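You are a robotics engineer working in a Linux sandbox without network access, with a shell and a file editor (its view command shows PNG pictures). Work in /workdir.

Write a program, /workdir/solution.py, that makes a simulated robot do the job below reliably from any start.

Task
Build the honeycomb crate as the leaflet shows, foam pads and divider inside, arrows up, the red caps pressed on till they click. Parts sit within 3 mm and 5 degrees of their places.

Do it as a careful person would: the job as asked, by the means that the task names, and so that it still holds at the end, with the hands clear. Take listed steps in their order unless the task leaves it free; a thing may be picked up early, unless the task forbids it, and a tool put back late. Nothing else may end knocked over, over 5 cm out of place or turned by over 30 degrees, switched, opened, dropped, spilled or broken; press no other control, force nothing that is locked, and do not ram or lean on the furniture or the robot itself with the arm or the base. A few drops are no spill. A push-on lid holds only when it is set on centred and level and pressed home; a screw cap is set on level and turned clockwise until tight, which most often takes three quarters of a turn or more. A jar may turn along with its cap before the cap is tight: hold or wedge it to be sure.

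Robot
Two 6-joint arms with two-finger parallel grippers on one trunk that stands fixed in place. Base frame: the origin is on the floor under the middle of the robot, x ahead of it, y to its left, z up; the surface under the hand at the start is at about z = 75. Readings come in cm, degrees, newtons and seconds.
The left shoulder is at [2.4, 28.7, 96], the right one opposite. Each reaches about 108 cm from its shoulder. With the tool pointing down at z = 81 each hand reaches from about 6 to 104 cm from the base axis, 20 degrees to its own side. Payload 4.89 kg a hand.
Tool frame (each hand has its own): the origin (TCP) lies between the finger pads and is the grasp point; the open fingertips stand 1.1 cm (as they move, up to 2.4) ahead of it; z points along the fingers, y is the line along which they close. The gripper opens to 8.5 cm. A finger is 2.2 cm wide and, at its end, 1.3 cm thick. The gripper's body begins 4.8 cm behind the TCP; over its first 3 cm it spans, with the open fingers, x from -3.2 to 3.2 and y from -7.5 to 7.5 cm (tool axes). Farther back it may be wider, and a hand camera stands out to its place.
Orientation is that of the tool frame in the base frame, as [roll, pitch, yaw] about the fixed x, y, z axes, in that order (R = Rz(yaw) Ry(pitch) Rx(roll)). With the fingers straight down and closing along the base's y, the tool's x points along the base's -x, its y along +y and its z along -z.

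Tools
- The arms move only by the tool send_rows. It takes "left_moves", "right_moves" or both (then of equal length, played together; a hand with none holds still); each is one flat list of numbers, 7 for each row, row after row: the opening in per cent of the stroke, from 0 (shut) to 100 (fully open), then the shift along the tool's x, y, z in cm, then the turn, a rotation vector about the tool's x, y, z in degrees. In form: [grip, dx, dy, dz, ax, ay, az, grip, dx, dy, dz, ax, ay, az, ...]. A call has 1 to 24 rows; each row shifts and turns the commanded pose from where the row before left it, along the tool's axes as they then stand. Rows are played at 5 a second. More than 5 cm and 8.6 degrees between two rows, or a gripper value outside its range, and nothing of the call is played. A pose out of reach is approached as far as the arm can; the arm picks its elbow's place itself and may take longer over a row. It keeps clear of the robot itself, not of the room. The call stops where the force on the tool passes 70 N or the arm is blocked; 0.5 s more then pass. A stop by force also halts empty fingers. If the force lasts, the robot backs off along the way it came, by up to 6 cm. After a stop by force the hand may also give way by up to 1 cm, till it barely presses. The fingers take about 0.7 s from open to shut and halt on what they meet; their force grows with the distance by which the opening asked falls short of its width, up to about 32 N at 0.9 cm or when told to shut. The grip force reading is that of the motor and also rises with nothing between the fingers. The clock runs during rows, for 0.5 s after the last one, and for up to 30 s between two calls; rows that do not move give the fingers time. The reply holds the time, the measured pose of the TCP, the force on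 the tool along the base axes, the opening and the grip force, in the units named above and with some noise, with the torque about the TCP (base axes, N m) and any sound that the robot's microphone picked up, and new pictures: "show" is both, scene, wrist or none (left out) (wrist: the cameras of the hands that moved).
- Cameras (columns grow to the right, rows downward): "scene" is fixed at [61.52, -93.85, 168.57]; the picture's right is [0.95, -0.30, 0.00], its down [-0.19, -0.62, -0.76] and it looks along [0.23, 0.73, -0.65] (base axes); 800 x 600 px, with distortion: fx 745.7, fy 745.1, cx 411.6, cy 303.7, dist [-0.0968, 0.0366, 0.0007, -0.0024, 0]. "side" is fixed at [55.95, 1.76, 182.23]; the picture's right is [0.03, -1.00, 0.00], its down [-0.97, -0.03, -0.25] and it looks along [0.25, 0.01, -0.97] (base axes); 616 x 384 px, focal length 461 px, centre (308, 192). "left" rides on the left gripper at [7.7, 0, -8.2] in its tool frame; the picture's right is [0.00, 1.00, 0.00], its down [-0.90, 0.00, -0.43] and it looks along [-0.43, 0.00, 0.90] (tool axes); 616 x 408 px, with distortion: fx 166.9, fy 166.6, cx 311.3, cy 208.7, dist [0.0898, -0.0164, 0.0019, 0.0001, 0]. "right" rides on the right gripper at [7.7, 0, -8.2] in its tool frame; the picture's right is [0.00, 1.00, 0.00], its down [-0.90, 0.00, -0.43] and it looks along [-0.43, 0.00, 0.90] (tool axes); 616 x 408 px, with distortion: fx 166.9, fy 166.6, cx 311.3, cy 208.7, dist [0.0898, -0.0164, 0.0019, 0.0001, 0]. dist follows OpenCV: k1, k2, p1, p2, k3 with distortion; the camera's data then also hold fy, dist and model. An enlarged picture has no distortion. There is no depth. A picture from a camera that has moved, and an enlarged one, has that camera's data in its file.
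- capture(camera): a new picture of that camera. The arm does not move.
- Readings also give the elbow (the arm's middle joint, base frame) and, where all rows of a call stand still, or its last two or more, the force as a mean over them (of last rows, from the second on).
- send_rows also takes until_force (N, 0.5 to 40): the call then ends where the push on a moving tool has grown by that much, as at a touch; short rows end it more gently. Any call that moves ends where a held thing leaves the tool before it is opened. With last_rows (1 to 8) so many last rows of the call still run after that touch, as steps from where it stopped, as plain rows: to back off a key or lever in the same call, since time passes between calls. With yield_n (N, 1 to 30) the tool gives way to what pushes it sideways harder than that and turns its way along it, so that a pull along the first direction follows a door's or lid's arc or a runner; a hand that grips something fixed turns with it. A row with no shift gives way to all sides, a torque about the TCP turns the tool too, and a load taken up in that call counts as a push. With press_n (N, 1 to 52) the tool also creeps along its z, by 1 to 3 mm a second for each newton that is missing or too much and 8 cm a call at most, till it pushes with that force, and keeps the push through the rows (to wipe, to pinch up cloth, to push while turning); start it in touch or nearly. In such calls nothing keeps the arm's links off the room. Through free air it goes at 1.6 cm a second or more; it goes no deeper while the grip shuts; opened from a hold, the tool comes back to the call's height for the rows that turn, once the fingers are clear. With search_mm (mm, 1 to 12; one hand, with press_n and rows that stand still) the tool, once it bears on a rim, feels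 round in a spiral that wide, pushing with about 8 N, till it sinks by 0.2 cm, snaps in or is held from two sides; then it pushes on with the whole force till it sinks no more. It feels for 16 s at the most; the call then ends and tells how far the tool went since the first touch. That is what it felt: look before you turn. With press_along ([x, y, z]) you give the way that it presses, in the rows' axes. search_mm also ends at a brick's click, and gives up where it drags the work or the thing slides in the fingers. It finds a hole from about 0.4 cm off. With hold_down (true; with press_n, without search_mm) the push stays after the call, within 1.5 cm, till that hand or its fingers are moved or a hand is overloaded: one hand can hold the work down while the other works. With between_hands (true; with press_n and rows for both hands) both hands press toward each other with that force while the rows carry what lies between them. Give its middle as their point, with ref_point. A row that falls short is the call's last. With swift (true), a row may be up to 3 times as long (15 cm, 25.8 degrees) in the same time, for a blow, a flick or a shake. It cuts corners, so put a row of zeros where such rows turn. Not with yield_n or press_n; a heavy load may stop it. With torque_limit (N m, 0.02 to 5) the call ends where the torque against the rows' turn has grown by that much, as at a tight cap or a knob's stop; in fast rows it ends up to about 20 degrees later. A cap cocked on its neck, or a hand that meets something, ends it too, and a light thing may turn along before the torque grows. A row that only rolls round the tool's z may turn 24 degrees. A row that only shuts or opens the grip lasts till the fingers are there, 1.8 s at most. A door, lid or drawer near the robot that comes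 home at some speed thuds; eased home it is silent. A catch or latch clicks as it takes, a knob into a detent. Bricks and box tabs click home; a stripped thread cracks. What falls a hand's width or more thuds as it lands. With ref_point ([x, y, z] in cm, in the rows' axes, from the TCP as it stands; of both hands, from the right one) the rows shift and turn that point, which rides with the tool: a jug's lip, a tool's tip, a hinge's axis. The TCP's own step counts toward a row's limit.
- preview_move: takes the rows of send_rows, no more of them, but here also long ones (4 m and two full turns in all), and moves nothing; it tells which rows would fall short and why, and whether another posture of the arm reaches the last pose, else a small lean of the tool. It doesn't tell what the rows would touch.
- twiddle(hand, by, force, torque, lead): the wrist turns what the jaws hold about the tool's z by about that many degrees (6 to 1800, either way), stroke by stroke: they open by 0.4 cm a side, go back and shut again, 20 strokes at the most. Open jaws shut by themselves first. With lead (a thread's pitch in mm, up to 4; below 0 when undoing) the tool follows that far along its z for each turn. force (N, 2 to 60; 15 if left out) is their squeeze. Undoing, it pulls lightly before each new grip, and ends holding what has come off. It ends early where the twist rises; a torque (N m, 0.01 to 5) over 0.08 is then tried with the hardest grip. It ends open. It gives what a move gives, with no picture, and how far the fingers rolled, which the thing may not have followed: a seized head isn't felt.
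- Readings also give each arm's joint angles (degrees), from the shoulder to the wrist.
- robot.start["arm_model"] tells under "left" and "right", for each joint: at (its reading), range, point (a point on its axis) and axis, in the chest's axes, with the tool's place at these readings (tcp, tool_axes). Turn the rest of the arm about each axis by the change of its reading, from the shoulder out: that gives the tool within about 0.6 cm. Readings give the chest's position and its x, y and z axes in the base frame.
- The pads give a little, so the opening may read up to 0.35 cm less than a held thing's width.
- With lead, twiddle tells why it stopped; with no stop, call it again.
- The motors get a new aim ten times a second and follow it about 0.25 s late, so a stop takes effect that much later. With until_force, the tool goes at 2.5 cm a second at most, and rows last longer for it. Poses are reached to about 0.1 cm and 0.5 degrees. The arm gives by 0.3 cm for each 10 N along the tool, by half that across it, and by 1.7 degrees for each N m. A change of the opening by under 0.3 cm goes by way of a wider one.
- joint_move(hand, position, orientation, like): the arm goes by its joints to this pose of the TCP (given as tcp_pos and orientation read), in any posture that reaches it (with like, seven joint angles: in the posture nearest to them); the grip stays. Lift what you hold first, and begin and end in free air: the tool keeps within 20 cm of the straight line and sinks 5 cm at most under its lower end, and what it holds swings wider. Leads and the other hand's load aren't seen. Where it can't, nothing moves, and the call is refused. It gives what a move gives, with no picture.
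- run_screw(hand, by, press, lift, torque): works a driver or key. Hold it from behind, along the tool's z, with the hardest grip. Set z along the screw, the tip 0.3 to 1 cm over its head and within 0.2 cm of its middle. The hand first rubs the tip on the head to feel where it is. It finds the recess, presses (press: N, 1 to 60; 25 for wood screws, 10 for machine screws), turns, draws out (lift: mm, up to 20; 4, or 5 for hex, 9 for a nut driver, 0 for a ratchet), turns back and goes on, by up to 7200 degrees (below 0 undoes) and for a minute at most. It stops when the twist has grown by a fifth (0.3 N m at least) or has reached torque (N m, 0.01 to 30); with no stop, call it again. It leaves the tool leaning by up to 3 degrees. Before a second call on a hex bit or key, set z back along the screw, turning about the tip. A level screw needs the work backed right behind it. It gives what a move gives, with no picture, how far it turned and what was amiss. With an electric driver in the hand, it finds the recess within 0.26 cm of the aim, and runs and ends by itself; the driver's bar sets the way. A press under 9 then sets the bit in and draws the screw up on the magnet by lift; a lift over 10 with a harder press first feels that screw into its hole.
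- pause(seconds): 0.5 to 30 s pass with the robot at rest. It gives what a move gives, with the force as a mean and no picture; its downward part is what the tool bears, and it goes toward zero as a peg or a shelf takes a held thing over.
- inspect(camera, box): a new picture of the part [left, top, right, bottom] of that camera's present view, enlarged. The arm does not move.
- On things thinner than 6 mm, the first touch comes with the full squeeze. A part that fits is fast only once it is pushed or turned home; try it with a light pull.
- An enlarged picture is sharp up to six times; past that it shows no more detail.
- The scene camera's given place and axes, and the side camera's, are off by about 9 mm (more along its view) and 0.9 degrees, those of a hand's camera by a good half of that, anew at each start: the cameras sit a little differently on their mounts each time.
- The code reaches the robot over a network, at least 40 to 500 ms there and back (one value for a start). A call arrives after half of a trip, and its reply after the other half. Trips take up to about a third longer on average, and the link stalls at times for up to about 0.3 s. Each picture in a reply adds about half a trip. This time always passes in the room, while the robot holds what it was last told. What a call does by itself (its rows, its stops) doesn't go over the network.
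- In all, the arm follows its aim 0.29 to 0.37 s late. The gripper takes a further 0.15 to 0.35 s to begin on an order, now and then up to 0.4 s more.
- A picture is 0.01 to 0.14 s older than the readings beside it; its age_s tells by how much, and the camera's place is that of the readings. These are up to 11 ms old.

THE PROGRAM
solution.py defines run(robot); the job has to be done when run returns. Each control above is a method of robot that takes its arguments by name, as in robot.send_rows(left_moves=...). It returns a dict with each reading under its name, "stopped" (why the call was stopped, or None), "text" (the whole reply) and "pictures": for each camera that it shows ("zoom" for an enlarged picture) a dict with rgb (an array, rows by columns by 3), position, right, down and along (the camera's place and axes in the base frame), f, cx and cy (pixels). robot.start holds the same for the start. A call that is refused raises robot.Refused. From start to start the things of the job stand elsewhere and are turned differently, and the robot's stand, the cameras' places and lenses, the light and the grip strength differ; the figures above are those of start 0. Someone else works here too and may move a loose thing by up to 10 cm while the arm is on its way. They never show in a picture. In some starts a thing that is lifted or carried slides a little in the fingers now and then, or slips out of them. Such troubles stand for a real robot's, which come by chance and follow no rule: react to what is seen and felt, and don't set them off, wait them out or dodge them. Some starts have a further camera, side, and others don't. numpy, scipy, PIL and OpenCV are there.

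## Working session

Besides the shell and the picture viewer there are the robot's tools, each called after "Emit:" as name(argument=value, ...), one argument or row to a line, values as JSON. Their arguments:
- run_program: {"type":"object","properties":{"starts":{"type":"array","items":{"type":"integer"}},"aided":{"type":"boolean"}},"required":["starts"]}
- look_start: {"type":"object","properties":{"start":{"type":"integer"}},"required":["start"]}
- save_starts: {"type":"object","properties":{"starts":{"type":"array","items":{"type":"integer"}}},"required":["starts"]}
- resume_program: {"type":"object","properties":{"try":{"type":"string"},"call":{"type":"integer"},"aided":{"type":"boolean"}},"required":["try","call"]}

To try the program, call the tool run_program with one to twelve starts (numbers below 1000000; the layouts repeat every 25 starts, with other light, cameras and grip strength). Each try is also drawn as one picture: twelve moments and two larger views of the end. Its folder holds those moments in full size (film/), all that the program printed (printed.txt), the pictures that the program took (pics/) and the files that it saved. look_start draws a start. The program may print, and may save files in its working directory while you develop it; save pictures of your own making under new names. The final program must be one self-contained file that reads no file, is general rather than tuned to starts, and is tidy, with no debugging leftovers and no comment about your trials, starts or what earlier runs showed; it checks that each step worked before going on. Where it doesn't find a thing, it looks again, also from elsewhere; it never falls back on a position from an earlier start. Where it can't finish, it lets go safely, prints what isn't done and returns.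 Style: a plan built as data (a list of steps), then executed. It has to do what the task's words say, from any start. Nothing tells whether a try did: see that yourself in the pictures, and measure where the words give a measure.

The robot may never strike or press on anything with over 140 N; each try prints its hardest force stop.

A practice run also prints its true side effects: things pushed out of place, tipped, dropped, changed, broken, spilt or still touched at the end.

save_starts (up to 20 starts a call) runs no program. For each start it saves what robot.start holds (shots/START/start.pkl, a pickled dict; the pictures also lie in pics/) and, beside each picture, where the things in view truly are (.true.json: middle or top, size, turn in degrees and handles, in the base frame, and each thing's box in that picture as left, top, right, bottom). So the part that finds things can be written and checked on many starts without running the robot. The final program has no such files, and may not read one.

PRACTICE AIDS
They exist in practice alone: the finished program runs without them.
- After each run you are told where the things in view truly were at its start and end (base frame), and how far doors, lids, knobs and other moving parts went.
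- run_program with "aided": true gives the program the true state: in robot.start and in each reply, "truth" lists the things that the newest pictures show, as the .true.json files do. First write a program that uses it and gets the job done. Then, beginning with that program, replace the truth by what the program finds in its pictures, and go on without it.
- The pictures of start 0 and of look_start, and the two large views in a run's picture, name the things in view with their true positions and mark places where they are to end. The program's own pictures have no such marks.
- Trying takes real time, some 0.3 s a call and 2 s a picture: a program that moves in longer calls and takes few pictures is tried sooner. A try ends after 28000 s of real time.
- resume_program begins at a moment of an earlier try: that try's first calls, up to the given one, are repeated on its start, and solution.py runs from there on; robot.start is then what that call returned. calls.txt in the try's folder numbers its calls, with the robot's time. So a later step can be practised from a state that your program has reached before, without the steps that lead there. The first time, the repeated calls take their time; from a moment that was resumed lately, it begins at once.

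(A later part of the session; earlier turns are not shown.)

Emit:
run_program(
  starts=[304,25,27,29,30,31,32,34,35,36,38,39],
  aided=true,
)

```text
start 304: the program ran to its end; ended at 1217 s after 447 calls; force stops 0; side effects: kd divider is still touched; picture: runs/055_start304/film.png
truly, at the start (base frame, cm): corner post middle [90.5, -16.0, 82.1], turned -90.0 degrees; corner post middle [90.5, -20.0, 82.1], turned 0.0 degrees; corner post middle [89.5, -25.0, 82.1], turned 90.0 degrees; corner post middle [89.5, -31.0, 82.1], turned 180.0 degrees; short wall middle [66.4, -24.5, 80.8], turned -90.0 degrees; short wall middle [69.7, -24.5, 80.8], turned -90.0 degrees; white divider middle [73.0, -24.5, 80.0], turned -90.0 degrees; long wall middle [76.3, -24.5, 80.8], turned -90.0 degrees; long wall middle [79.6, -24.5, 80.8], turned -90.0 degrees; foam pad middle [89.7, 31.7, 76.0], turned -89.0 degrees; foam pad middle [97.5, 35.0, 76.0], turned -85.0 degrees; crate lid middle [75.1, 38.0, 77.2], turned -93.0 degrees; corner cap middle [96.1, 3.9, 75.9], turned 6.0 degrees; corner cap middle [91.1, 14.7, 75.9], turned -3.0 degrees; corner cap middle [90.2, 8.5, 75.9], turned -9.0 degrees; corner cap middle [89.6, -8.5, 75.9], turned -4.0 degrees
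truly, at the end (base frame, cm): corner post middle [82.0, -5.8, 86.6], turned 90.0 degrees; corner post middle [68.7, -5.8, 86.6], turned -1.0 degrees; corner post middle [82.0, 14.0, 86.6], turned -179.0 degrees; corner post middle [68.7, 14.1, 86.6], turned -90.0 degrees; short wall middle [66.4, -24.5, 80.8], turned -90.0 degrees; short wall middle [69.7, -24.5, 80.8], turned -90.0 degrees; white divider middle [75.3, 3.9, 85.2], turned -90.0 degrees; long wall middle [76.3, -24.5, 80.8], turned -90.0 degrees; long wall middle [78.7, -27.9, 80.8], turned -90.0 degrees; foam pad middle [79.1, 4.1, 81.3], turned -90.0 degrees; foam pad middle [71.7, 4.1, 81.3], turned -90.0 degrees; crate lid middle [75.1, 38.0, 77.2], turned -93.0 degrees; corner cap middle [96.1, 3.9, 75.9], turned 6.0 degrees; corner cap middle [91.1, 14.7, 75.9], turned -3.0 degrees; corner cap middle [90.2, 8.5, 75.9], turned -9.0 degrees; corner cap middle [89.6, -8.5, 75.9], turned -4.0 degrees
the post slipped out of the fingers; trying again
  #188 right [76.72, -6.33, 96.87] [-0.1 -0.3  0.4]  ['heard: thud']
the post slipped out of the fingers; trying again
calls 447 pictures 135 cpu 250 clock 1217.3 wall 1500 threads 2

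start 25: the program ran to its end; ended at 791 s after 304 calls; force stops 0; side effects: none; picture: runs/055_start25/film.png
truly, at the start (base frame, cm): corner post middle [90.5, -16.0, 82.1], turned -90.0 degrees; corner post middle [90.5, -20.0, 82.1], turned 0.0 degrees; corner post middle [89.5, -25.0, 82.1], turned 90.0 degrees; corner post middle [89.5, -31.0, 82.1], turned 180.0 degrees; short wall middle [66.4, -24.5, 80.8], turned -90.0 degrees; short wall middle [69.7, -24.5, 80.8], turned -90.0 degrees; white divider middle [73.0, -24.5, 80.0], turned -90.0 degrees; long wall middle [76.3, -24.5, 80.8], turned -90.0 degrees; long wall middle [79.6, -24.5, 80.8], turned -90.0 degrees; foam pad middle [89.0, 31.0, 76.0], turned -90.0 degrees; foam pad middle [97.9, 31.8, 76.0], turned -91.0 degrees; crate lid middle [75.2, 37.7, 77.2], turned -89.0 degrees; corner cap middle [91.2, 17.8, 75.9], turned -25.0 degrees; corner cap middle [91.8, 8.1, 75.9], turned -12.0 degrees; corner cap middle [91.0, 1.1, 75.9], turned 27.0 degrees; corner cap middle [93.0, -4.8, 75.9], turned 6.0 degrees
truly, at the end (base frame, cm): corner post middle [82.0, -5.9, 86.6], turned 90.0 degrees; corner post middle [68.7, -5.9, 86.6], turned 0.0 degrees; corner post middle [81.9, 14.1, 86.6], turned -180.0 degrees; corner post middle [68.6, 14.0, 86.6], turned -90.0 degrees; short wall middle [66.4, -24.5, 80.8], turned -90.0 degrees; short wall middle [69.7, -24.5, 80.8], turned -90.0 degrees; white divider middle [75.2, 4.1, 84.5], turned -90.0 degrees; long wall middle [76.3, -24.5, 80.8], turned -90.0 degrees; long wall middle [79.6, -24.5, 80.8], turned -90.0 degrees; foam pad middle [78.8, 4.1, 81.3], turned -90.0 degrees; foam pad middle [71.4, 4.1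, 81.3], turned -90.0 degrees; crate lid middle [75.2, 37.7, 77.2], turned -89.0 degrees; corner cap middle [91.2, 17.8, 75.9], turned -25.0 degrees; corner cap middle [91.8, 8.1, 75.9], turned -12.0 degrees; corner cap middle [91.0, 1.1, 75.9], turned 27.0 degrees; corner cap middle [93.0, -4.8, 75.9], turned 6.0 degrees
the post slipped out of the fingers; trying again
  #211 right [84.84, -9.5, 94.71] [-0.4 -1.   0.4]  ['heard: thud']
the post slipped out of the fingers; trying again
calls 304 pictures 89 cpu 137 clock 790.8 wall 1022 threads 2

start 27: the program ran to its end; ended at 1081 s after 383 calls; force stops 0; side effects: none; picture: runs/055_start27/film.png
truly, at the start (base frame, cm): corner post middle [90.5, -16.0, 82.1], turned -90.0 degrees; corner post middle [90.5, -20.0, 82.1], turned 0.0 degrees; corner post middle [89.5, -25.0, 82.1], turned 90.0 degrees; corner post middle [89.5, -31.0, 82.1], turned 180.0 degrees; short wall middle [66.4, -24.5, 80.8], turned -90.0 degrees; short wall middle [69.7, -24.5, 80.8], turned -90.0 degrees; white divider middle [73.0, -24.5, 80.0], turned -90.0 degrees; long wall middle [76.3, -24.5, 80.8], turned -90.0 degrees; long wall middle [79.6, -24.5, 80.8], turned -90.0 degrees; foam pad middle [88.8, 35.3, 76.0], turned -92.0 degrees; foam pad middle [97.1, 30.4, 76.0], turned -87.0 degrees; crate lid middle [74.6, 37.6, 77.2], turned -87.0 degrees; corner cap middle [96.3, 13.4, 75.9], turned -24.0 degrees; corner cap middle [96.1, 2.3, 75.9], turned -12.0 degrees; corner cap middle [89.5, 3.1, 75.9], turned -7.0 degrees; corner cap middle [91.1, -8.4, 75.9], turned 17.0 degrees
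truly, at the end (base frame, cm): corner post middle [68.6, -5.9, 86.6], turned 0.0 degrees; corner post middle [81.8, -5.8, 86.6], turned 89.0 degrees; corner post middle [81.8, 14.0, 86.6], turned -179.0 degrees; corner post middle [68.5, 14.0, 86.6], turned -90.0 degrees; short wall middle [66.4, -24.5, 80.8], turned -90.0 degrees; short wall middle [69.7, -24.5, 80.8], turned -90.0 degrees; white divider middle [73.0, -24.5, 80.0], turned -90.0 degrees; long wall middle [76.4, -24.6, 80.8], turned -90.0 degrees; long wall middle [78.7, -24.5, 80.8], turned -90.0 degrees; foam pad middle [78.8, 4.1, 81.3], turned -89.0 degrees; foam pad middle [71.5, 4.0, 81.3], turned -89.0 degrees; crate lid middle [72.2, 43.9, 77.2], turned -87.0 degrees; corner cap middle [96.3, 13.4, 75.9], turned -24.0 degrees; corner cap middle [96.1, 2.3, 75.9], turned -12.0 degrees; corner cap middle [89.5, 3.1, 75.9], turned -7.0 degrees; corner cap middle [91.1, -8.4, 75.9], turned 17.0 degrees
the post slipped out of the fingers; trying again
the post slipped out of the fingers; trying again
  #264 right [83.63, -14.6, 99.18] [-0.8 -0.4  1.6]  ['heard: thud']
calls 383 pictures 114 cpu 283 clock 1080.8 wall 1500 threads 2

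start 29: the program ran to its end; ended at 832 s after 308 calls; force stops 0; side effects: none; picture: runs/055_start29/film.png
truly, at the start (base frame, cm): corner post middle [90.5, -16.0, 82.1], turned -90.0 degrees; corner post middle [90.5, -20.0, 82.1], turned 0.0 degrees; corner post middle [89.5, -25.0, 82.1], turned 90.0 degrees; corner post middle [89.5, -31.0, 82.1], turned 180.0 degrees; short wall middle [66.4, -24.5, 80.8], turned -90.0 degrees; short wall middle [69.7, -24.5, 80.8], turned -90.0 degrees; white divider middle [73.0, -24.5, 80.0], turned -90.0 degrees; long wall middle [76.3, -24.5, 80.8], turned -90.0 degrees; long wall middle [79.6, -24.5, 80.8], turned -90.0 degrees; foam pad middle [89.7, 31.7, 76.0], turned -89.0 degrees; foam pad middle [97.5, 35.0, 76.0], turned -85.0 degrees; crate lid middle [75.1, 38.0, 77.2], turned -93.0 degrees; corner cap middle [96.1, 3.9, 75.9], turned 6.0 degrees; corner cap middle [91.1, 14.7, 75.9], turned -3.0 degrees; corner cap middle [90.2, 8.5, 75.9], turned -9.0 degrees; corner cap middle [89.6, -8.5, 75.9], turned -4.0 degrees
truly, at the end (base frame, cm): corner post middle [81.7, -6.0, 86.6], turned 90.0 degrees; corner post middle [68.5, -5.9, 86.6], turned 0.0 degrees; corner post middle [81.8, 13.9, 86.6], turned 180.0 degrees; corner post middle [68.5, 14.0, 86.6], turned -90.0 degrees; short wall middle [66.4, -24.5, 80.8], turned -90.0 degrees; short wall middle [69.7, -24.5, 80.8], turned -90.0 degrees; white divider middle [75.1, 4.1, 84.5], turned -90.0 degrees; long wall middle [76.3, -24.5, 80.8], turned -90.0 degrees; long wall middle [79.5, -25.0, 80.8], turned -90.0 degrees; foam pad middle [78.9, 4.0, 81.3], turned -90.0 degrees; foam pad middle [71.5, 4.0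, 81.3], turned -90.0 degrees; crate lid middle [75.1, 38.0, 77.2], turned -93.0 degrees; corner cap middle [96.1, 3.9, 75.9], turned 6.0 degrees; corner cap middle [91.1, 14.7, 75.9], turned -3.0 degrees; corner cap middle [90.2, 8.5, 75.9], turned -9.0 degrees; corner cap middle [89.6, -8.5, 75.9], turned -4.0 degrees
the post slipped out of the fingers; trying again
the divider is not where it was; trying again
calls 308 pictures 89 cpu 121 clock 831.4 wall 965 threads 2

start 30: the program ran to its end; ended at 907 s after 291 calls; force stops 0; side effects: none; picture: runs/055_start30/film.png
truly, at the start (base frame, cm): corner post middle [90.5, -16.0, 82.1], turned -90.0 degrees; corner post middle [90.5, -20.0, 82.1], turned 0.0 degrees; corner post middle [89.5, -25.0, 82.1], turned 90.0 degrees; corner post middle [89.5, -31.0, 82.1], turned 180.0 degrees; short wall middle [66.4, -24.5, 80.8], turned -90.0 degrees; short wall middle [69.7, -24.5, 80.8], turned -90.0 degrees; white divider middle [73.0, -24.5, 80.0], turned -90.0 degrees; long wall middle [76.3, -24.5, 80.8], turned -90.0 degrees; long wall middle [79.6, -24.5, 80.8], turned -90.0 degrees; foam pad middle [88.9, 31.3, 76.0], turned -94.0 degrees; foam pad middle [100.7, 31.1, 76.0], turned -71.0 degrees; crate lid middle [73.5, 36.2, 77.2], turned -83.0 degrees; corner cap middle [92.2, 18.6, 75.9], turned 16.0 degrees; corner cap middle [93.2, 10.5, 75.9], turned 16.0 degrees; corner cap middle [89.7, 1.3, 75.9], turned 1.0 degrees; corner cap middle [92.7, -4.1, 75.9], turned 29.0 degrees
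truly, at the end (base frame, cm): corner post middle [87.5, -4.0, 80.0], turned -102.0 degrees; corner post middle [90.5, -20.0, 82.1], turned 0.0 degrees; corner post middle [76.3, -12.6, 76.5], turned 82.0 degrees; corner post middle [68.6, 14.0, 86.6], turned -90.0 degrees; short wall middle [66.4, -24.5, 80.8], turned -90.0 degrees; short wall middle [69.7, -24.5, 80.8], turned -90.0 degrees; white divider middle [73.0, -24.5, 80.0], turned -90.0 degrees; long wall middle [76.3, -24.5, 80.8], turned -90.0 degrees; long wall middle [78.7, -24.5, 80.8], turned -90.0 degrees; foam pad middle [78.9, 4.0, 81.3], turned -91.0 degrees; foam pad middle [71.5, 4.1, 81.3], turned -90.0 degrees; crate lid middle [73.5, 36.2, 77.2], turned -83.0 degrees; corner cap middle [92.2, 18.6, 75.9], turned 16.0 degrees; corner cap middle [93.2, 10.5, 75.9], turned 16.0 degrees; corner cap middle [89.7, 1.3, 75.9], turned 1.0 degrees; corner cap middle [94.8, -4.3, 75.9], turned 28.0 degrees
  #152 right [84.7, -3.09, 98.38] [-0.5  0.1  0.2]  ['heard: thud']
the post slipped out of the fingers; trying again
  #186 right [87.5, -4.6, 98.81] [ 0.4  0.  -0.2]  ['heard: thud']
calls 291 pictures 107 cpu 339 clock 907.1 wall 1527 threads 2

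start 31: the program ran to its end; ended at 996 s after 379 calls; force stops 0; side effects: none; picture: runs/055_start31/film.png
truly, at the start (base frame, cm): corner post middle [90.5, -16.0, 82.1], turned -90.0 degrees; corner post middle [90.5, -20.0, 82.1], turned 0.0 degrees; corner post middle [89.5, -25.0, 82.1], turned 90.0 degrees; corner post middle [89.5, -31.0, 82.1], turned 180.0 degrees; short wall middle [66.4, -24.5, 80.8], turned -90.0 degrees; short wall middle [69.7, -24.5, 80.8], turned -90.0 degrees; white divider middle [73.0, -24.5, 80.0], turned -90.0 degrees; long wall middle [76.3, -24.5, 80.8], turned -90.0 degrees; long wall middle [79.6, -24.5, 80.8], turned -90.0 degrees; foam pad middle [90.6, 33.1, 76.0], turned -90.0 degrees; foam pad middle [97.0, 31.0, 76.0], turned -90.0 degrees; crate lid middle [74.3, 33.0, 77.2], turned -86.0 degrees; corner cap middle [90.1, 17.0, 75.9], turned -24.0 degrees; corner cap middle [94.0, 11.4, 75.9], turned 7.0 degrees; corner cap middle [92.6, 5.8, 75.9], turned 11.0 degrees; corner cap middle [93.5, -1.3, 75.9], turned -28.0 degrees
truly, at the end (base frame, cm): corner post middle [81.8, -6.1, 86.6], turned 90.0 degrees; corner post middle [68.6, -6.0, 86.6], turned 0.0 degrees; corner post middle [81.9, 13.9, 86.6], turned 179.0 degrees; corner post middle [68.6, 13.9, 86.6], turned -91.0 degrees; short wall middle [66.4, -24.5, 80.8], turned -90.0 degrees; short wall middle [70.2, -24.5, 80.8], turned -90.0 degrees; white divider middle [75.3, 3.8, 84.5], turned -90.0 degrees; long wall middle [76.3, -24.5, 80.8], turned -90.0 degrees; long wall middle [79.6, -24.5, 80.8], turned -90.0 degrees; foam pad middle [79.0, 4.0, 81.3], turned 90.0 degrees; foam pad middle [71.5, 3.9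, 81.3], turned -90.0 degrees; crate lid middle [74.3, 33.0, 77.2], turned -86.0 degrees; corner cap middle [90.1, 17.0, 75.9], turned -24.0 degrees; corner cap middle [94.0, 11.4, 75.9], turned 7.0 degrees; corner cap middle [91.7, 6.0, 75.9], turned 21.0 degrees; corner cap middle [93.5, -1.3, 75.9], turned -29.0 degrees
  #136 right [88.3, -7.54, 99.63] [-0.8 -0.2  0.1]  ['heard: thud']
the post slipped out of the fingers; trying again
the post slipped out of the fingers; trying again
calls 379 pictures 113 cpu 199 clock 996.2 wall 1315 threads 2

start 32: the program ran to its end; ended at 1114 s after 471 calls; force stops 0; side effects: none; picture: runs/055_start32/film.png
truly, at the start (base frame, cm): corner post middle [90.5, -16.0, 82.1], turned -90.0 degrees; corner post middle [90.5, -20.0, 82.1], turned 0.0 degrees; corner post middle [89.5, -25.0, 82.1], turned 90.0 degrees; corner post middle [89.5, -31.0, 82.1], turned 180.0 degrees; short wall middle [66.4, -24.5, 80.8], turned -90.0 degrees; short wall middle [69.7, -24.5, 80.8], turned -90.0 degrees; white divider middle [73.0, -24.5, 80.0], turned -90.0 degrees; long wall middle [76.3, -24.5, 80.8], turned -90.0 degrees; long wall middle [79.6, -24.5, 80.8], turned -90.0 degrees; foam pad middle [90.1, 32.3, 76.0], turned -93.0 degrees; foam pad middle [97.0, 31.0, 76.0], turned -90.0 degrees; crate lid middle [72.6, 36.0, 77.2], turned -83.0 degrees; corner cap middle [89.5, 17.5, 75.9], turned -2.0 degrees; corner cap middle [94.8, 8.5, 75.9], turned -32.0 degrees; corner cap middle [95.7, 2.6, 75.9], turned 2.0 degrees; corner cap middle [94.4, -4.5, 75.9], turned 21.0 degrees
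truly, at the end (base frame, cm): corner post middle [81.9, 14.0, 86.6], turned 180.0 degrees; corner post middle [68.6, 14.0, 86.6], turned -90.0 degrees; corner post middle [68.5, -5.8, 86.6], turned 0.0 degrees; corner post middle [81.8, -5.9, 86.6], turned 90.0 degrees; short wall middle [66.4, -24.5, 80.8], turned -90.0 degrees; short wall middle [69.7, -24.5, 80.8], turned -90.0 degrees; white divider middle [75.2, 4.1, 84.5], turned -91.0 degrees; long wall middle [76.4, -24.7, 80.8], turned -90.0 degrees; long wall middle [78.7, -24.5, 80.8], turned -90.0 degrees; foam pad middle [78.9, 4.0, 81.3], turned -90.0 degrees; foam pad middle [71.5, 4.1, 81.3], turned -90.0 degrees; crate lid middle [72.6, 36.0, 77.2], turned -83.0 degrees; corner cap middle [89.5, 17.5, 75.9], turned -2.0 degrees; corner cap middle [94.8, 8.5, 75.9], turned -32.0 degrees; corner cap middle [95.7, 2.6, 75.9], turned 2.0 degrees; corner cap middle [94.4, -4.5, 75.9], turned 21.0 degrees
  #117 right [83.19, -17.49, 99.79] [ 0.1  0.4 -0.4]  ['heard: thud']
the post slipped out of the fingers; trying again
the post cannot be set down where it is to go; trying again
calls 471 pictures 118 cpu 182 clock 1114.0 wall 1332 threads 2

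start 34: the program ran to its end; ended at 1043 s after 305 calls; force stops 0; side effects: none; picture: runs/055_start34/film.png
truly, at the start (base frame, cm): corner post middle [90.5, -16.0, 82.1], turned -90.0 degrees; corner post middle [90.5, -20.0, 82.1], turned 0.0 degrees; corner post middle [89.5, -25.0, 82.1], turned 90.0 degrees; corner post middle [89.5, -31.0, 82.1], turned 180.0 degrees; short wall middle [66.4, -24.5, 80.8], turned -90.0 degrees; short wall middle [69.7, -24.5, 80.8], turned -90.0 degrees; white divider middle [73.0, -24.5, 80.0], turned -90.0 degrees; long wall middle [76.3, -24.5, 80.8], turned -90.0 degrees; long wall middle [79.6, -24.5, 80.8], turned -90.0 degrees; foam pad middle [87.8, 31.2, 76.0], turned -98.0 degrees; foam pad middle [96.5, 29.1, 76.0], turned -96.0 degrees; crate lid middle [73.0, 36.2, 77.2], turned -92.0 degrees; corner cap middle [92.8, 12.0, 75.9], turned 15.0 degrees; corner cap middle [90.0, 6.0, 75.9], turned -1.0 degrees; corner cap middle [95.5, 0.8, 75.9], turned 18.0 degrees; corner cap middle [96.6, -4.6, 75.9], turned 11.0 degrees
truly, at the end (base frame, cm): corner post middle [87.5, -16.3, 77.5], turned 18.0 degrees; corner post middle [97.6, -21.8, 76.9], turned 180.0 degrees; corner post middle [82.8, -17.4, 76.9], turned 4.0 degrees; corner post middle [85.7, -27.2, 76.9], turned 180.0 degrees; short wall middle [66.4, -24.5, 80.8], turned -90.0 degrees; short wall middle [69.7, -24.5, 80.8], turned -90.0 degrees; white divider middle [73.0, -24.5, 80.0], turned -90.0 degrees; long wall middle [75.4, -24.5, 80.8], turned -90.0 degrees; long wall middle [79.7, -24.6, 80.8], turned -90.0 degrees; foam pad middle [78.9, 3.9, 81.3], turned -90.0 degrees; foam pad middle [71.4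, 4.1, 81.3], turned -90.0 degrees; crate lid middle [73.0, 36.2, 77.2], turned -92.0 degrees; corner cap middle [92.8, 12.0, 75.9], turned 15.0 degrees; corner cap middle [90.0, 6.0, 75.9], turned -1.0 degrees; corner cap middle [95.5, 0.8, 75.9], turned 18.0 degrees; corner cap middle [96.6, -4.6, 75.9], turned 11.0 degrees
  #117 right [79.2, -9.65, 98.87] [0.3 0.1 0. ]  ['heard: thud']
the post slipped out of the fingers; trying again
  #166 right [79.36, -3.48, 95.08] [-0.2 -0.7 -0.9]  ['heard: thud']
calls 305 pictures 105 cpu 295 clock 1042.1 wall 1508 threads 2

start 35: the program ran to its end; ended at 941 s after 276 calls; force stops 0; side effects: none; picture: runs/055_start35/film.png
truly, at the start (base frame, cm): corner post middle [90.5, -16.0, 82.1], turned -90.0 degrees; corner post middle [90.5, -20.0, 82.1], turned 0.0 degrees; corner post middle [89.5, -25.0, 82.1], turned 90.0 degrees; corner post middle [89.5, -31.0, 82.1], turned 180.0 degrees; short wall middle [66.4, -24.5, 80.8], turned -90.0 degrees; short wall middle [69.7, -24.5, 80.8], turned -90.0 degrees; white divider middle [73.0, -24.5, 80.0], turned -90.0 degrees; long wall middle [76.3, -24.5, 80.8], turned -90.0 degrees; long wall middle [79.6, -24.5, 80.8], turned -90.0 degrees; foam pad middle [88.7, 28.0, 76.0], turned -87.0 degrees; foam pad middle [97.0, 36.5, 76.0], turned -100.0 degrees; crate lid middle [73.5, 38.2, 77.2], turned -88.0 degrees; corner cap middle [92.2, 13.0, 75.9], turned -3.0 degrees; corner cap middle [95.6, 7.7, 75.9], turned -4.0 degrees; corner cap middle [91.6, 0.3, 75.9], turned -12.0 degrees; corner cap middle [97.9, -1.9, 75.9], turned -5.0 degrees
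truly, at the end (base frame, cm): corner post middle [95.0, 7.3, 76.8], turned 18.0 degrees; corner post middle [90.5, -20.0, 82.1], turned 0.0 degrees; corner post middle [89.5, -25.0, 82.1], turned 90.0 degrees; corner post middle [68.5, 14.0, 86.6], turned -90.0 degrees; short wall middle [66.4, -24.5, 80.8], turned -90.0 degrees; short wall middle [69.7, -24.5, 80.8], turned -90.0 degrees; white divider middle [73.0, -24.5, 80.0], turned -90.0 degrees; long wall middle [76.3, -24.5, 80.8], turned -90.0 degrees; long wall middle [79.6, -24.5, 80.8], turned -90.0 degrees; foam pad middle [78.8, 4.0, 81.3], turned -90.0 degrees; foam pad middle [71.5, 4.0, 81.3], turned -90.0 degrees; crate lid middle [73.5, 38.2, 77.2], turned -88.0 degrees; corner cap middle [92.1, 13.9, 75.9], turned -7.0 degrees; corner cap middle [96.9, 9.9, 75.9], turned -47.0 degrees; corner cap middle [91.6, 0.3, 75.9], turned -12.0 degrees; corner cap middle [97.9, -1.9, 75.9], turned -5.0 degrees
  #131 right [88.37, -8.25, 99.9] [-0.2  0.  -0.3]  ['heard: thud']
the post slipped out of the fingers; trying again
the post is not to be found; trying again
calls 276 pictures 100 cpu 329 clock 941.3 wall 1500 threads 2

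start 36: the program ran to its end; ended at 590 s after 264 calls; force stops 0; side effects: none; picture: runs/055_start36/film.png
truly, at the start (base frame, cm): corner post middle [90.5, -16.0, 82.1], turned -90.0 degrees; corner post middle [90.5, -20.0, 82.1], turned 0.0 degrees; corner post middle [89.5, -25.0, 82.1], turned 90.0 degrees; corner post middle [89.5, -31.0, 82.1], turned 180.0 degrees; short wall middle [66.4, -24.5, 80.8], turned -90.0 degrees; short wall middle [69.7, -24.5, 80.8], turned -90.0 degrees; white divider middle [73.0, -24.5, 80.0], turned -90.0 degrees; long wall middle [76.3, -24.5, 80.8], turned -90.0 degrees; long wall middle [79.6, -24.5, 80.8], turned -90.0 degrees; foam pad middle [90.3, 28.9, 76.0], turned -89.0 degrees; foam pad middle [98.8, 26.1, 76.0], turned -96.0 degrees; crate lid middle [75.4, 36.1, 77.2], turned -90.0 degrees; corner cap middle [96.5, 2.1, 75.9], turned 8.0 degrees; corner cap middle [92.1, 11.6, 75.9], turned 14.0 degrees; corner cap middle [90.5, 2.5, 75.9], turned 20.0 degrees; corner cap middle [89.4, -5.9, 75.9], turned -6.0 degrees
truly, at the end (base frame, cm): corner post middle [81.9, 14.0, 86.6], turned -180.0 degrees; corner post middle [68.7, -5.9, 86.6], turned 0.0 degrees; corner post middle [81.9, -5.9, 86.6], turned 90.0 degrees; corner post middle [68.6, 14.0, 86.6], turned -90.0 degrees; short wall middle [66.4, -24.5, 80.8], turned -90.0 degrees; short wall middle [69.7, -24.5, 80.8], turned -90.0 degrees; white divider middle [75.3, 4.1, 84.5], turned -90.0 degrees; long wall middle [76.3, -24.5, 80.8], turned -90.0 degrees; long wall middle [79.6, -24.5, 80.8], turned -90.0 degrees; foam pad middle [79.1, 4.1, 81.3], turned -90.0 degrees; foam pad middle [71.6, 4.1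, 81.3], turned -90.0 degrees; crate lid middle [75.4, 36.1, 77.2], turned -90.0 degrees; corner cap middle [96.5, 2.1, 75.9], turned 8.0 degrees; corner cap middle [92.1, 11.6, 75.9], turned 14.0 degrees; corner cap middle [90.5, 2.5, 75.9], turned 20.0 degrees; corner cap middle [89.4, -5.9, 75.9], turned -6.0 degrees
the post slipped out of the fingers; trying again
calls 264 pictures 75 cpu 72 clock 589.7 wall 660 threads 2

start 38: the program ran to its end; ended at 1065 s after 378 calls; force stops 0; side effects: none; picture: runs/055_start38/film.png
truly, at the start (base frame, cm): corner post middle [90.5, -16.0, 82.1], turned -90.0 degrees; corner post middle [90.5, -20.0, 82.1], turned 0.0 degrees; corner post middle [89.5, -25.0, 82.1], turned 90.0 degrees; corner post middle [89.5, -31.0, 82.1], turned 180.0 degrees; short wall middle [66.4, -24.5, 80.8], turned -90.0 degrees; short wall middle [69.7, -24.5, 80.8], turned -90.0 degrees; white divider middle [73.0, -24.5, 80.0], turned -90.0 degrees; long wall middle [76.3, -24.5, 80.8], turned -90.0 degrees; long wall middle [79.6, -24.5, 80.8], turned -90.0 degrees; foam pad middle [89.2, 31.7, 76.0], turned -94.0 degrees; foam pad middle [96.4, 31.5, 76.0], turned -92.0 degrees; crate lid middle [74.9, 36.1, 77.2], turned -92.0 degrees; corner cap middle [96.8, 2.5, 75.9], turned 3.0 degrees; corner cap middle [91.4, 12.6, 75.9], turned -21.0 degrees; corner cap middle [89.9, 7.2, 75.9], turned -17.0 degrees; corner cap middle [93.9, -6.7, 75.9], turned -2.0 degrees
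truly, at the end (base frame, cm): corner post middle [68.5, 14.0, 86.6], turned -90.0 degrees; corner post middle [68.5, -5.8, 86.6], turned 0.0 degrees; corner post middle [81.8, 14.1, 86.6], turned 180.0 degrees; corner post middle [81.8, -5.8, 86.6], turned 90.0 degrees; short wall middle [66.4, -24.5, 80.8], turned -90.0 degrees; short wall middle [69.7, -24.5, 80.8], turned -90.0 degrees; white divider middle [75.2, 4.1, 84.5], turned -90.0 degrees; long wall middle [76.3, -24.5, 80.8], turned -90.0 degrees; long wall middle [78.7, -24.5, 80.8], turned -90.0 degrees; foam pad middle [78.9, 4.1, 81.3], turned -90.0 degrees; foam pad middle [71.5, 4.1, 81.3], turned -90.0 degrees; crate lid middle [74.9, 36.1, 77.2], turned -92.0 degrees; corner cap middle [96.8, 2.5, 75.9], turned 3.0 degrees; corner cap middle [91.2, 13.6, 75.9], turned -24.0 degrees; corner cap middle [89.9, 7.1, 75.9], turned -16.0 degrees; corner cap middle [93.9, -6.7, 75.9], turned -2.0 degrees
the post slipped out of the fingers; trying again
  #166 right [82.3, 14.02, 95.23] [ 0.  -0.2  0. ]  ['heard: thud']
the post slipped out of the fingers; trying again
calls 378 pictures 116 cpu 266 clock 1064.9 wall 1500 threads 2

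start 39: the program ran to its end; ended at 805 s after 300 calls; force stops 0; side effects: none; picture: runs/055_start39/film.png
truly, at the start (base frame, cm): corner post middle [90.5, -16.0, 82.1], turned -90.0 degrees; corner post middle [90.5, -20.0, 82.1], turned 0.0 degrees; corner post middle [89.5, -25.0, 82.1], turned 90.0 degrees; corner post middle [89.5, -31.0, 82.1], turned 180.0 degrees; short wall middle [66.4, -24.5, 80.8], turned -90.0 degrees; short wall middle [69.7, -24.5, 80.8], turned -90.0 degrees; white divider middle [73.0, -24.5, 80.0], turned -90.0 degrees; long wall middle [76.3, -24.5, 80.8], turned -90.0 degrees; long wall middle [79.6, -24.5, 80.8], turned -90.0 degrees; foam pad middle [89.2, 31.0, 76.0], turned -89.0 degrees; foam pad middle [97.5, 28.5, 76.0], turned -88.0 degrees; crate lid middle [73.6, 38.1, 77.2], turned -101.0 degrees; corner cap middle [90.5, 14.8, 75.9], turned 1.0 degrees; corner cap middle [92.7, 9.8, 75.9], turned -15.0 degrees; corner cap middle [90.1, 2.6, 75.9], turned -2.0 degrees; corner cap middle [96.1, 0.4, 75.9], turned -23.0 degrees
truly, at the end (base frame, cm): corner post middle [68.5, 13.9, 86.6], turned -90.0 degrees; corner post middle [81.8, -6.0, 86.6], turned 90.0 degrees; corner post middle [81.9, 13.9, 86.6], turned 180.0 degrees; corner post middle [68.6, -5.9, 86.6], turned 0.0 degrees; short wall middle [66.4, -24.5, 80.8], turned -90.0 degrees; short wall middle [69.7, -24.5, 80.8], turned -90.0 degrees; white divider middle [75.2, 4.2, 84.5], turned -90.0 degrees; long wall middle [76.3, -24.5, 80.8], turned -90.0 degrees; long wall middle [79.6, -24.5, 80.8], turned -90.0 degrees; foam pad middle [78.9, 4.1, 81.3], turned -90.0 degrees; foam pad middle [71.6, 4.0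, 81.3], turned -90.0 degrees; crate lid middle [73.6, 38.1, 77.2], turned -101.0 degrees; corner cap middle [90.5, 14.8, 75.9], turned 1.0 degrees; corner cap middle [92.7, 9.8, 75.9], turned -15.0 degrees; corner cap middle [90.1, 2.6, 75.9], turned -2.0 degrees; corner cap middle [96.1, 0.4, 75.9], turned -23.0 degrees
the post slipped out of the fingers; trying again
the post slipped out of the fingers; trying again
calls 300 pictures 92 cpu 154 clock 805.1 wall 1160 threads 2
```

```bash
cd /workdir; for s in 304 25 27 29 30 31 32 34 35 36 38 39; do echo "=== $s"; awk '/^[0-9]+ t=/{n=$1} /^##|^==/{printf "%s:%s | ", n, substr($0,4,62)}' runs/055_start$s/log.txt | sed 's/; trying again//g; s/ out of the fingers//g; s/^.*lay a foam pad//' | cut -c1-900; echo; done; awk '{print $2}' /tmp/mc2.txt | sort | uniq -c; grep BAD /tmp/mc2.txt | cut -c1-220
```

```text
=== 304
 | 98:5 set a corner post | 113:DROP post row 20 | 113:the post slipped | 155:6 set a corner post | 178:7 set a corner post | 188:  #188 right [76.72, -6.33, 96.87] [-0.1 -0.3  0.4]  ['heard:  | 190:DROP post row 11 | 190:the post slipped | 221:the fingers did not get hold of the post | 258:DROP post row 10 | 258:the post slipped | 303:8 set a corner post | 313:the fingers did not get hold of the post | 365:the fingers did not get hold of the post | 428:9 stand the divider | 447:~~~~^^^^^^^ | 447:calls 447 pictures 135 cpu 250 clock 1217.3 wall 1500 threads  | 

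=== 25
 | 100:5 set a corner post | 123:6 set a corner post | 146:7 set a corner post | 157:DROP post row 18 | 157:the post slipped | 200:8 set a corner post | 211:  #211 right [84.84, -9.5, 94.71] [-0.4 -1.   0.4]  ['heard: t | 213:DROP post row 17 | 213:the post slipped | 272:9 stand the divider | 292:10 look over the crate | 304:calls 304 pictures 89 cpu 137 clock 790.8 wall 1022 threads 2 | 

=== 27
 | 98:5 set a corner post | 110:DROP post row 19 | 110:the post slipped | 194:6 set a corner post | 209:DROP post row 7 | 209:the post slipped | 253:7 set a corner post | 264:  #264 right [83.63, -14.6, 99.18] [-0.8 -0.4  1.6]  ['heard:  | 266:DROP post row 5 | 266:the post slipped | 311:8 set a corner post | 323:the post slipped | 373:9 stand the divider | 383:_script | 383:calls 383 pictures 114 cpu 283 clock 1080.8 wall 1500 threads  | 

=== 29
 | 100:5 set a corner post | 126:6 set a corner post | 147:7 set a corner post | 167:8 set a corner post | 180:DROP post row 12 | 180:the post slipped | 245:9 stand the divider | 250:the divider is not where it was | 296:10 look over the crate | 308:calls 308 pictures 89 cpu 121 clock 831.4 wall 965 threads 2 | 

=== 30
 | 121:5 set a corner post | 142:6 set a corner post | 152:  #152 right [84.7, -3.09, 98.38] [-0.5  0.1  0.2]  ['heard: t | 154:DROP post row 11 | 154:the post slipped | 186:  #186 right [87.5, -4.6, 98.81] [ 0.4  0.  -0.2]  ['heard: th | 188:DROP post row 17 | 188:the post slipped | 274:the post is not to be found | 290: File "solution.py", line 2514, in persist | 290:calls 291 pictures 107 cpu 339 clock 907.1 wall 1527 threads 2 | 

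=== 31
 | 104:5 set a corner post | 126:6 set a corner post | 136:  #136 right [88.3, -7.54, 99.63] [-0.8 -0.2  0.1]  ['heard: t | 138:DROP post row 13 | 138:the post slipped | 200:7 set a corner post | 214:DROP post row 12 | 214:the post slipped | 289:8 set a corner post | 311:9 stand the divider | 316:the divider is not where it was | 368:10 look over the crate | 379:calls 379 pictures 113 cpu 199 clock 996.2 wall 1315 threads 2 | 

=== 32
 | 105:5 set a corner post | 117:  #117 right [83.19, -17.49, 99.79] [ 0.1  0.4 -0.4]  ['heard: | 119:DROP post row 7 | 119:the post slipped | 161:6 set a corner post | 182:7 set a corner post | 205:8 set a corner post | 304:the post cannot be set down where it is to go | 384:9 stand the divider | 411:the divider is not where it was | 458:10 look over the crate | 471:calls 471 pictures 118 cpu 182 clock 1114.0 wall 1332 threads  | 

=== 34
 | 106:5 set a corner post | 117:  #117 right [79.2, -9.65, 98.87] [0.3 0.1 0. ]  ['heard: thud | 119:DROP post row 10 | 119:the post slipped | 166:  #166 right [79.36, -3.48, 95.08] [-0.2 -0.7 -0.9]  ['heard:  | 168:DROP post row 5 | 168:the post slipped | 204:DROP post row 14 | 204:the post slipped | 304:~~^^^^^^^ | 304:calls 305 pictures 105 cpu 295 clock 1042.1 wall 1508 threads  | 

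=== 35
 | 97:5 set a corner post | 121:6 set a corner post | 131:  #131 right [88.37, -8.25, 99.9] [-0.2  0.  -0.3]  ['heard: t | 133:DROP post row 12 | 133:the post slipped | 238:the post is not to be found | 276:_script | 276:calls 276 pictures 100 cpu 329 clock 941.3 wall 1500 threads 2 | 

=== 36
 | 100:5 set a corner post | 123:6 set a corner post | 152:7 set a corner post | 174:8 set a corner post | 188:DROP post row 1 | 188:the post slipped | 229:9 stand the divider | 253:10 look over the crate | 264:calls 264 pictures 75 cpu 72 clock 589.7 wall 660 threads 2 | 

=== 38
 | 98:5 set a corner post | 111:DROP post row 2 | 111:the post slipped | 155:6 set a corner post | 166:  #166 right [82.3, 14.02, 95.23] [ 0.  -0.2  0. ]  ['heard: t | 168:DROP post row 19 | 168:the post slipped | 272:7 set a corner post | 284:DROP post row 14 | 284:the post slipped | 331:8 set a corner post | 350:9 stand the divider | 371:10 look over the crate | 377:in recover | 377:calls 378 pictures 116 cpu 266 clock 1064.9 wall 1500 threads  | 

=== 39
 | 94:5 set a corner post | 106:DROP post row 2 | 106:the post slipped | 139:DROP post row 1 | 139:the post slipped | 175:6 set a corner post | 196:7 set a corner post | 218:8 set a corner post | 257:9 stand the divider | 289:10 look over the crate | 300:calls 300 pictures 92 cpu 154 clock 805.1 wall 1160 threads 2 | 

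    114 OK
```

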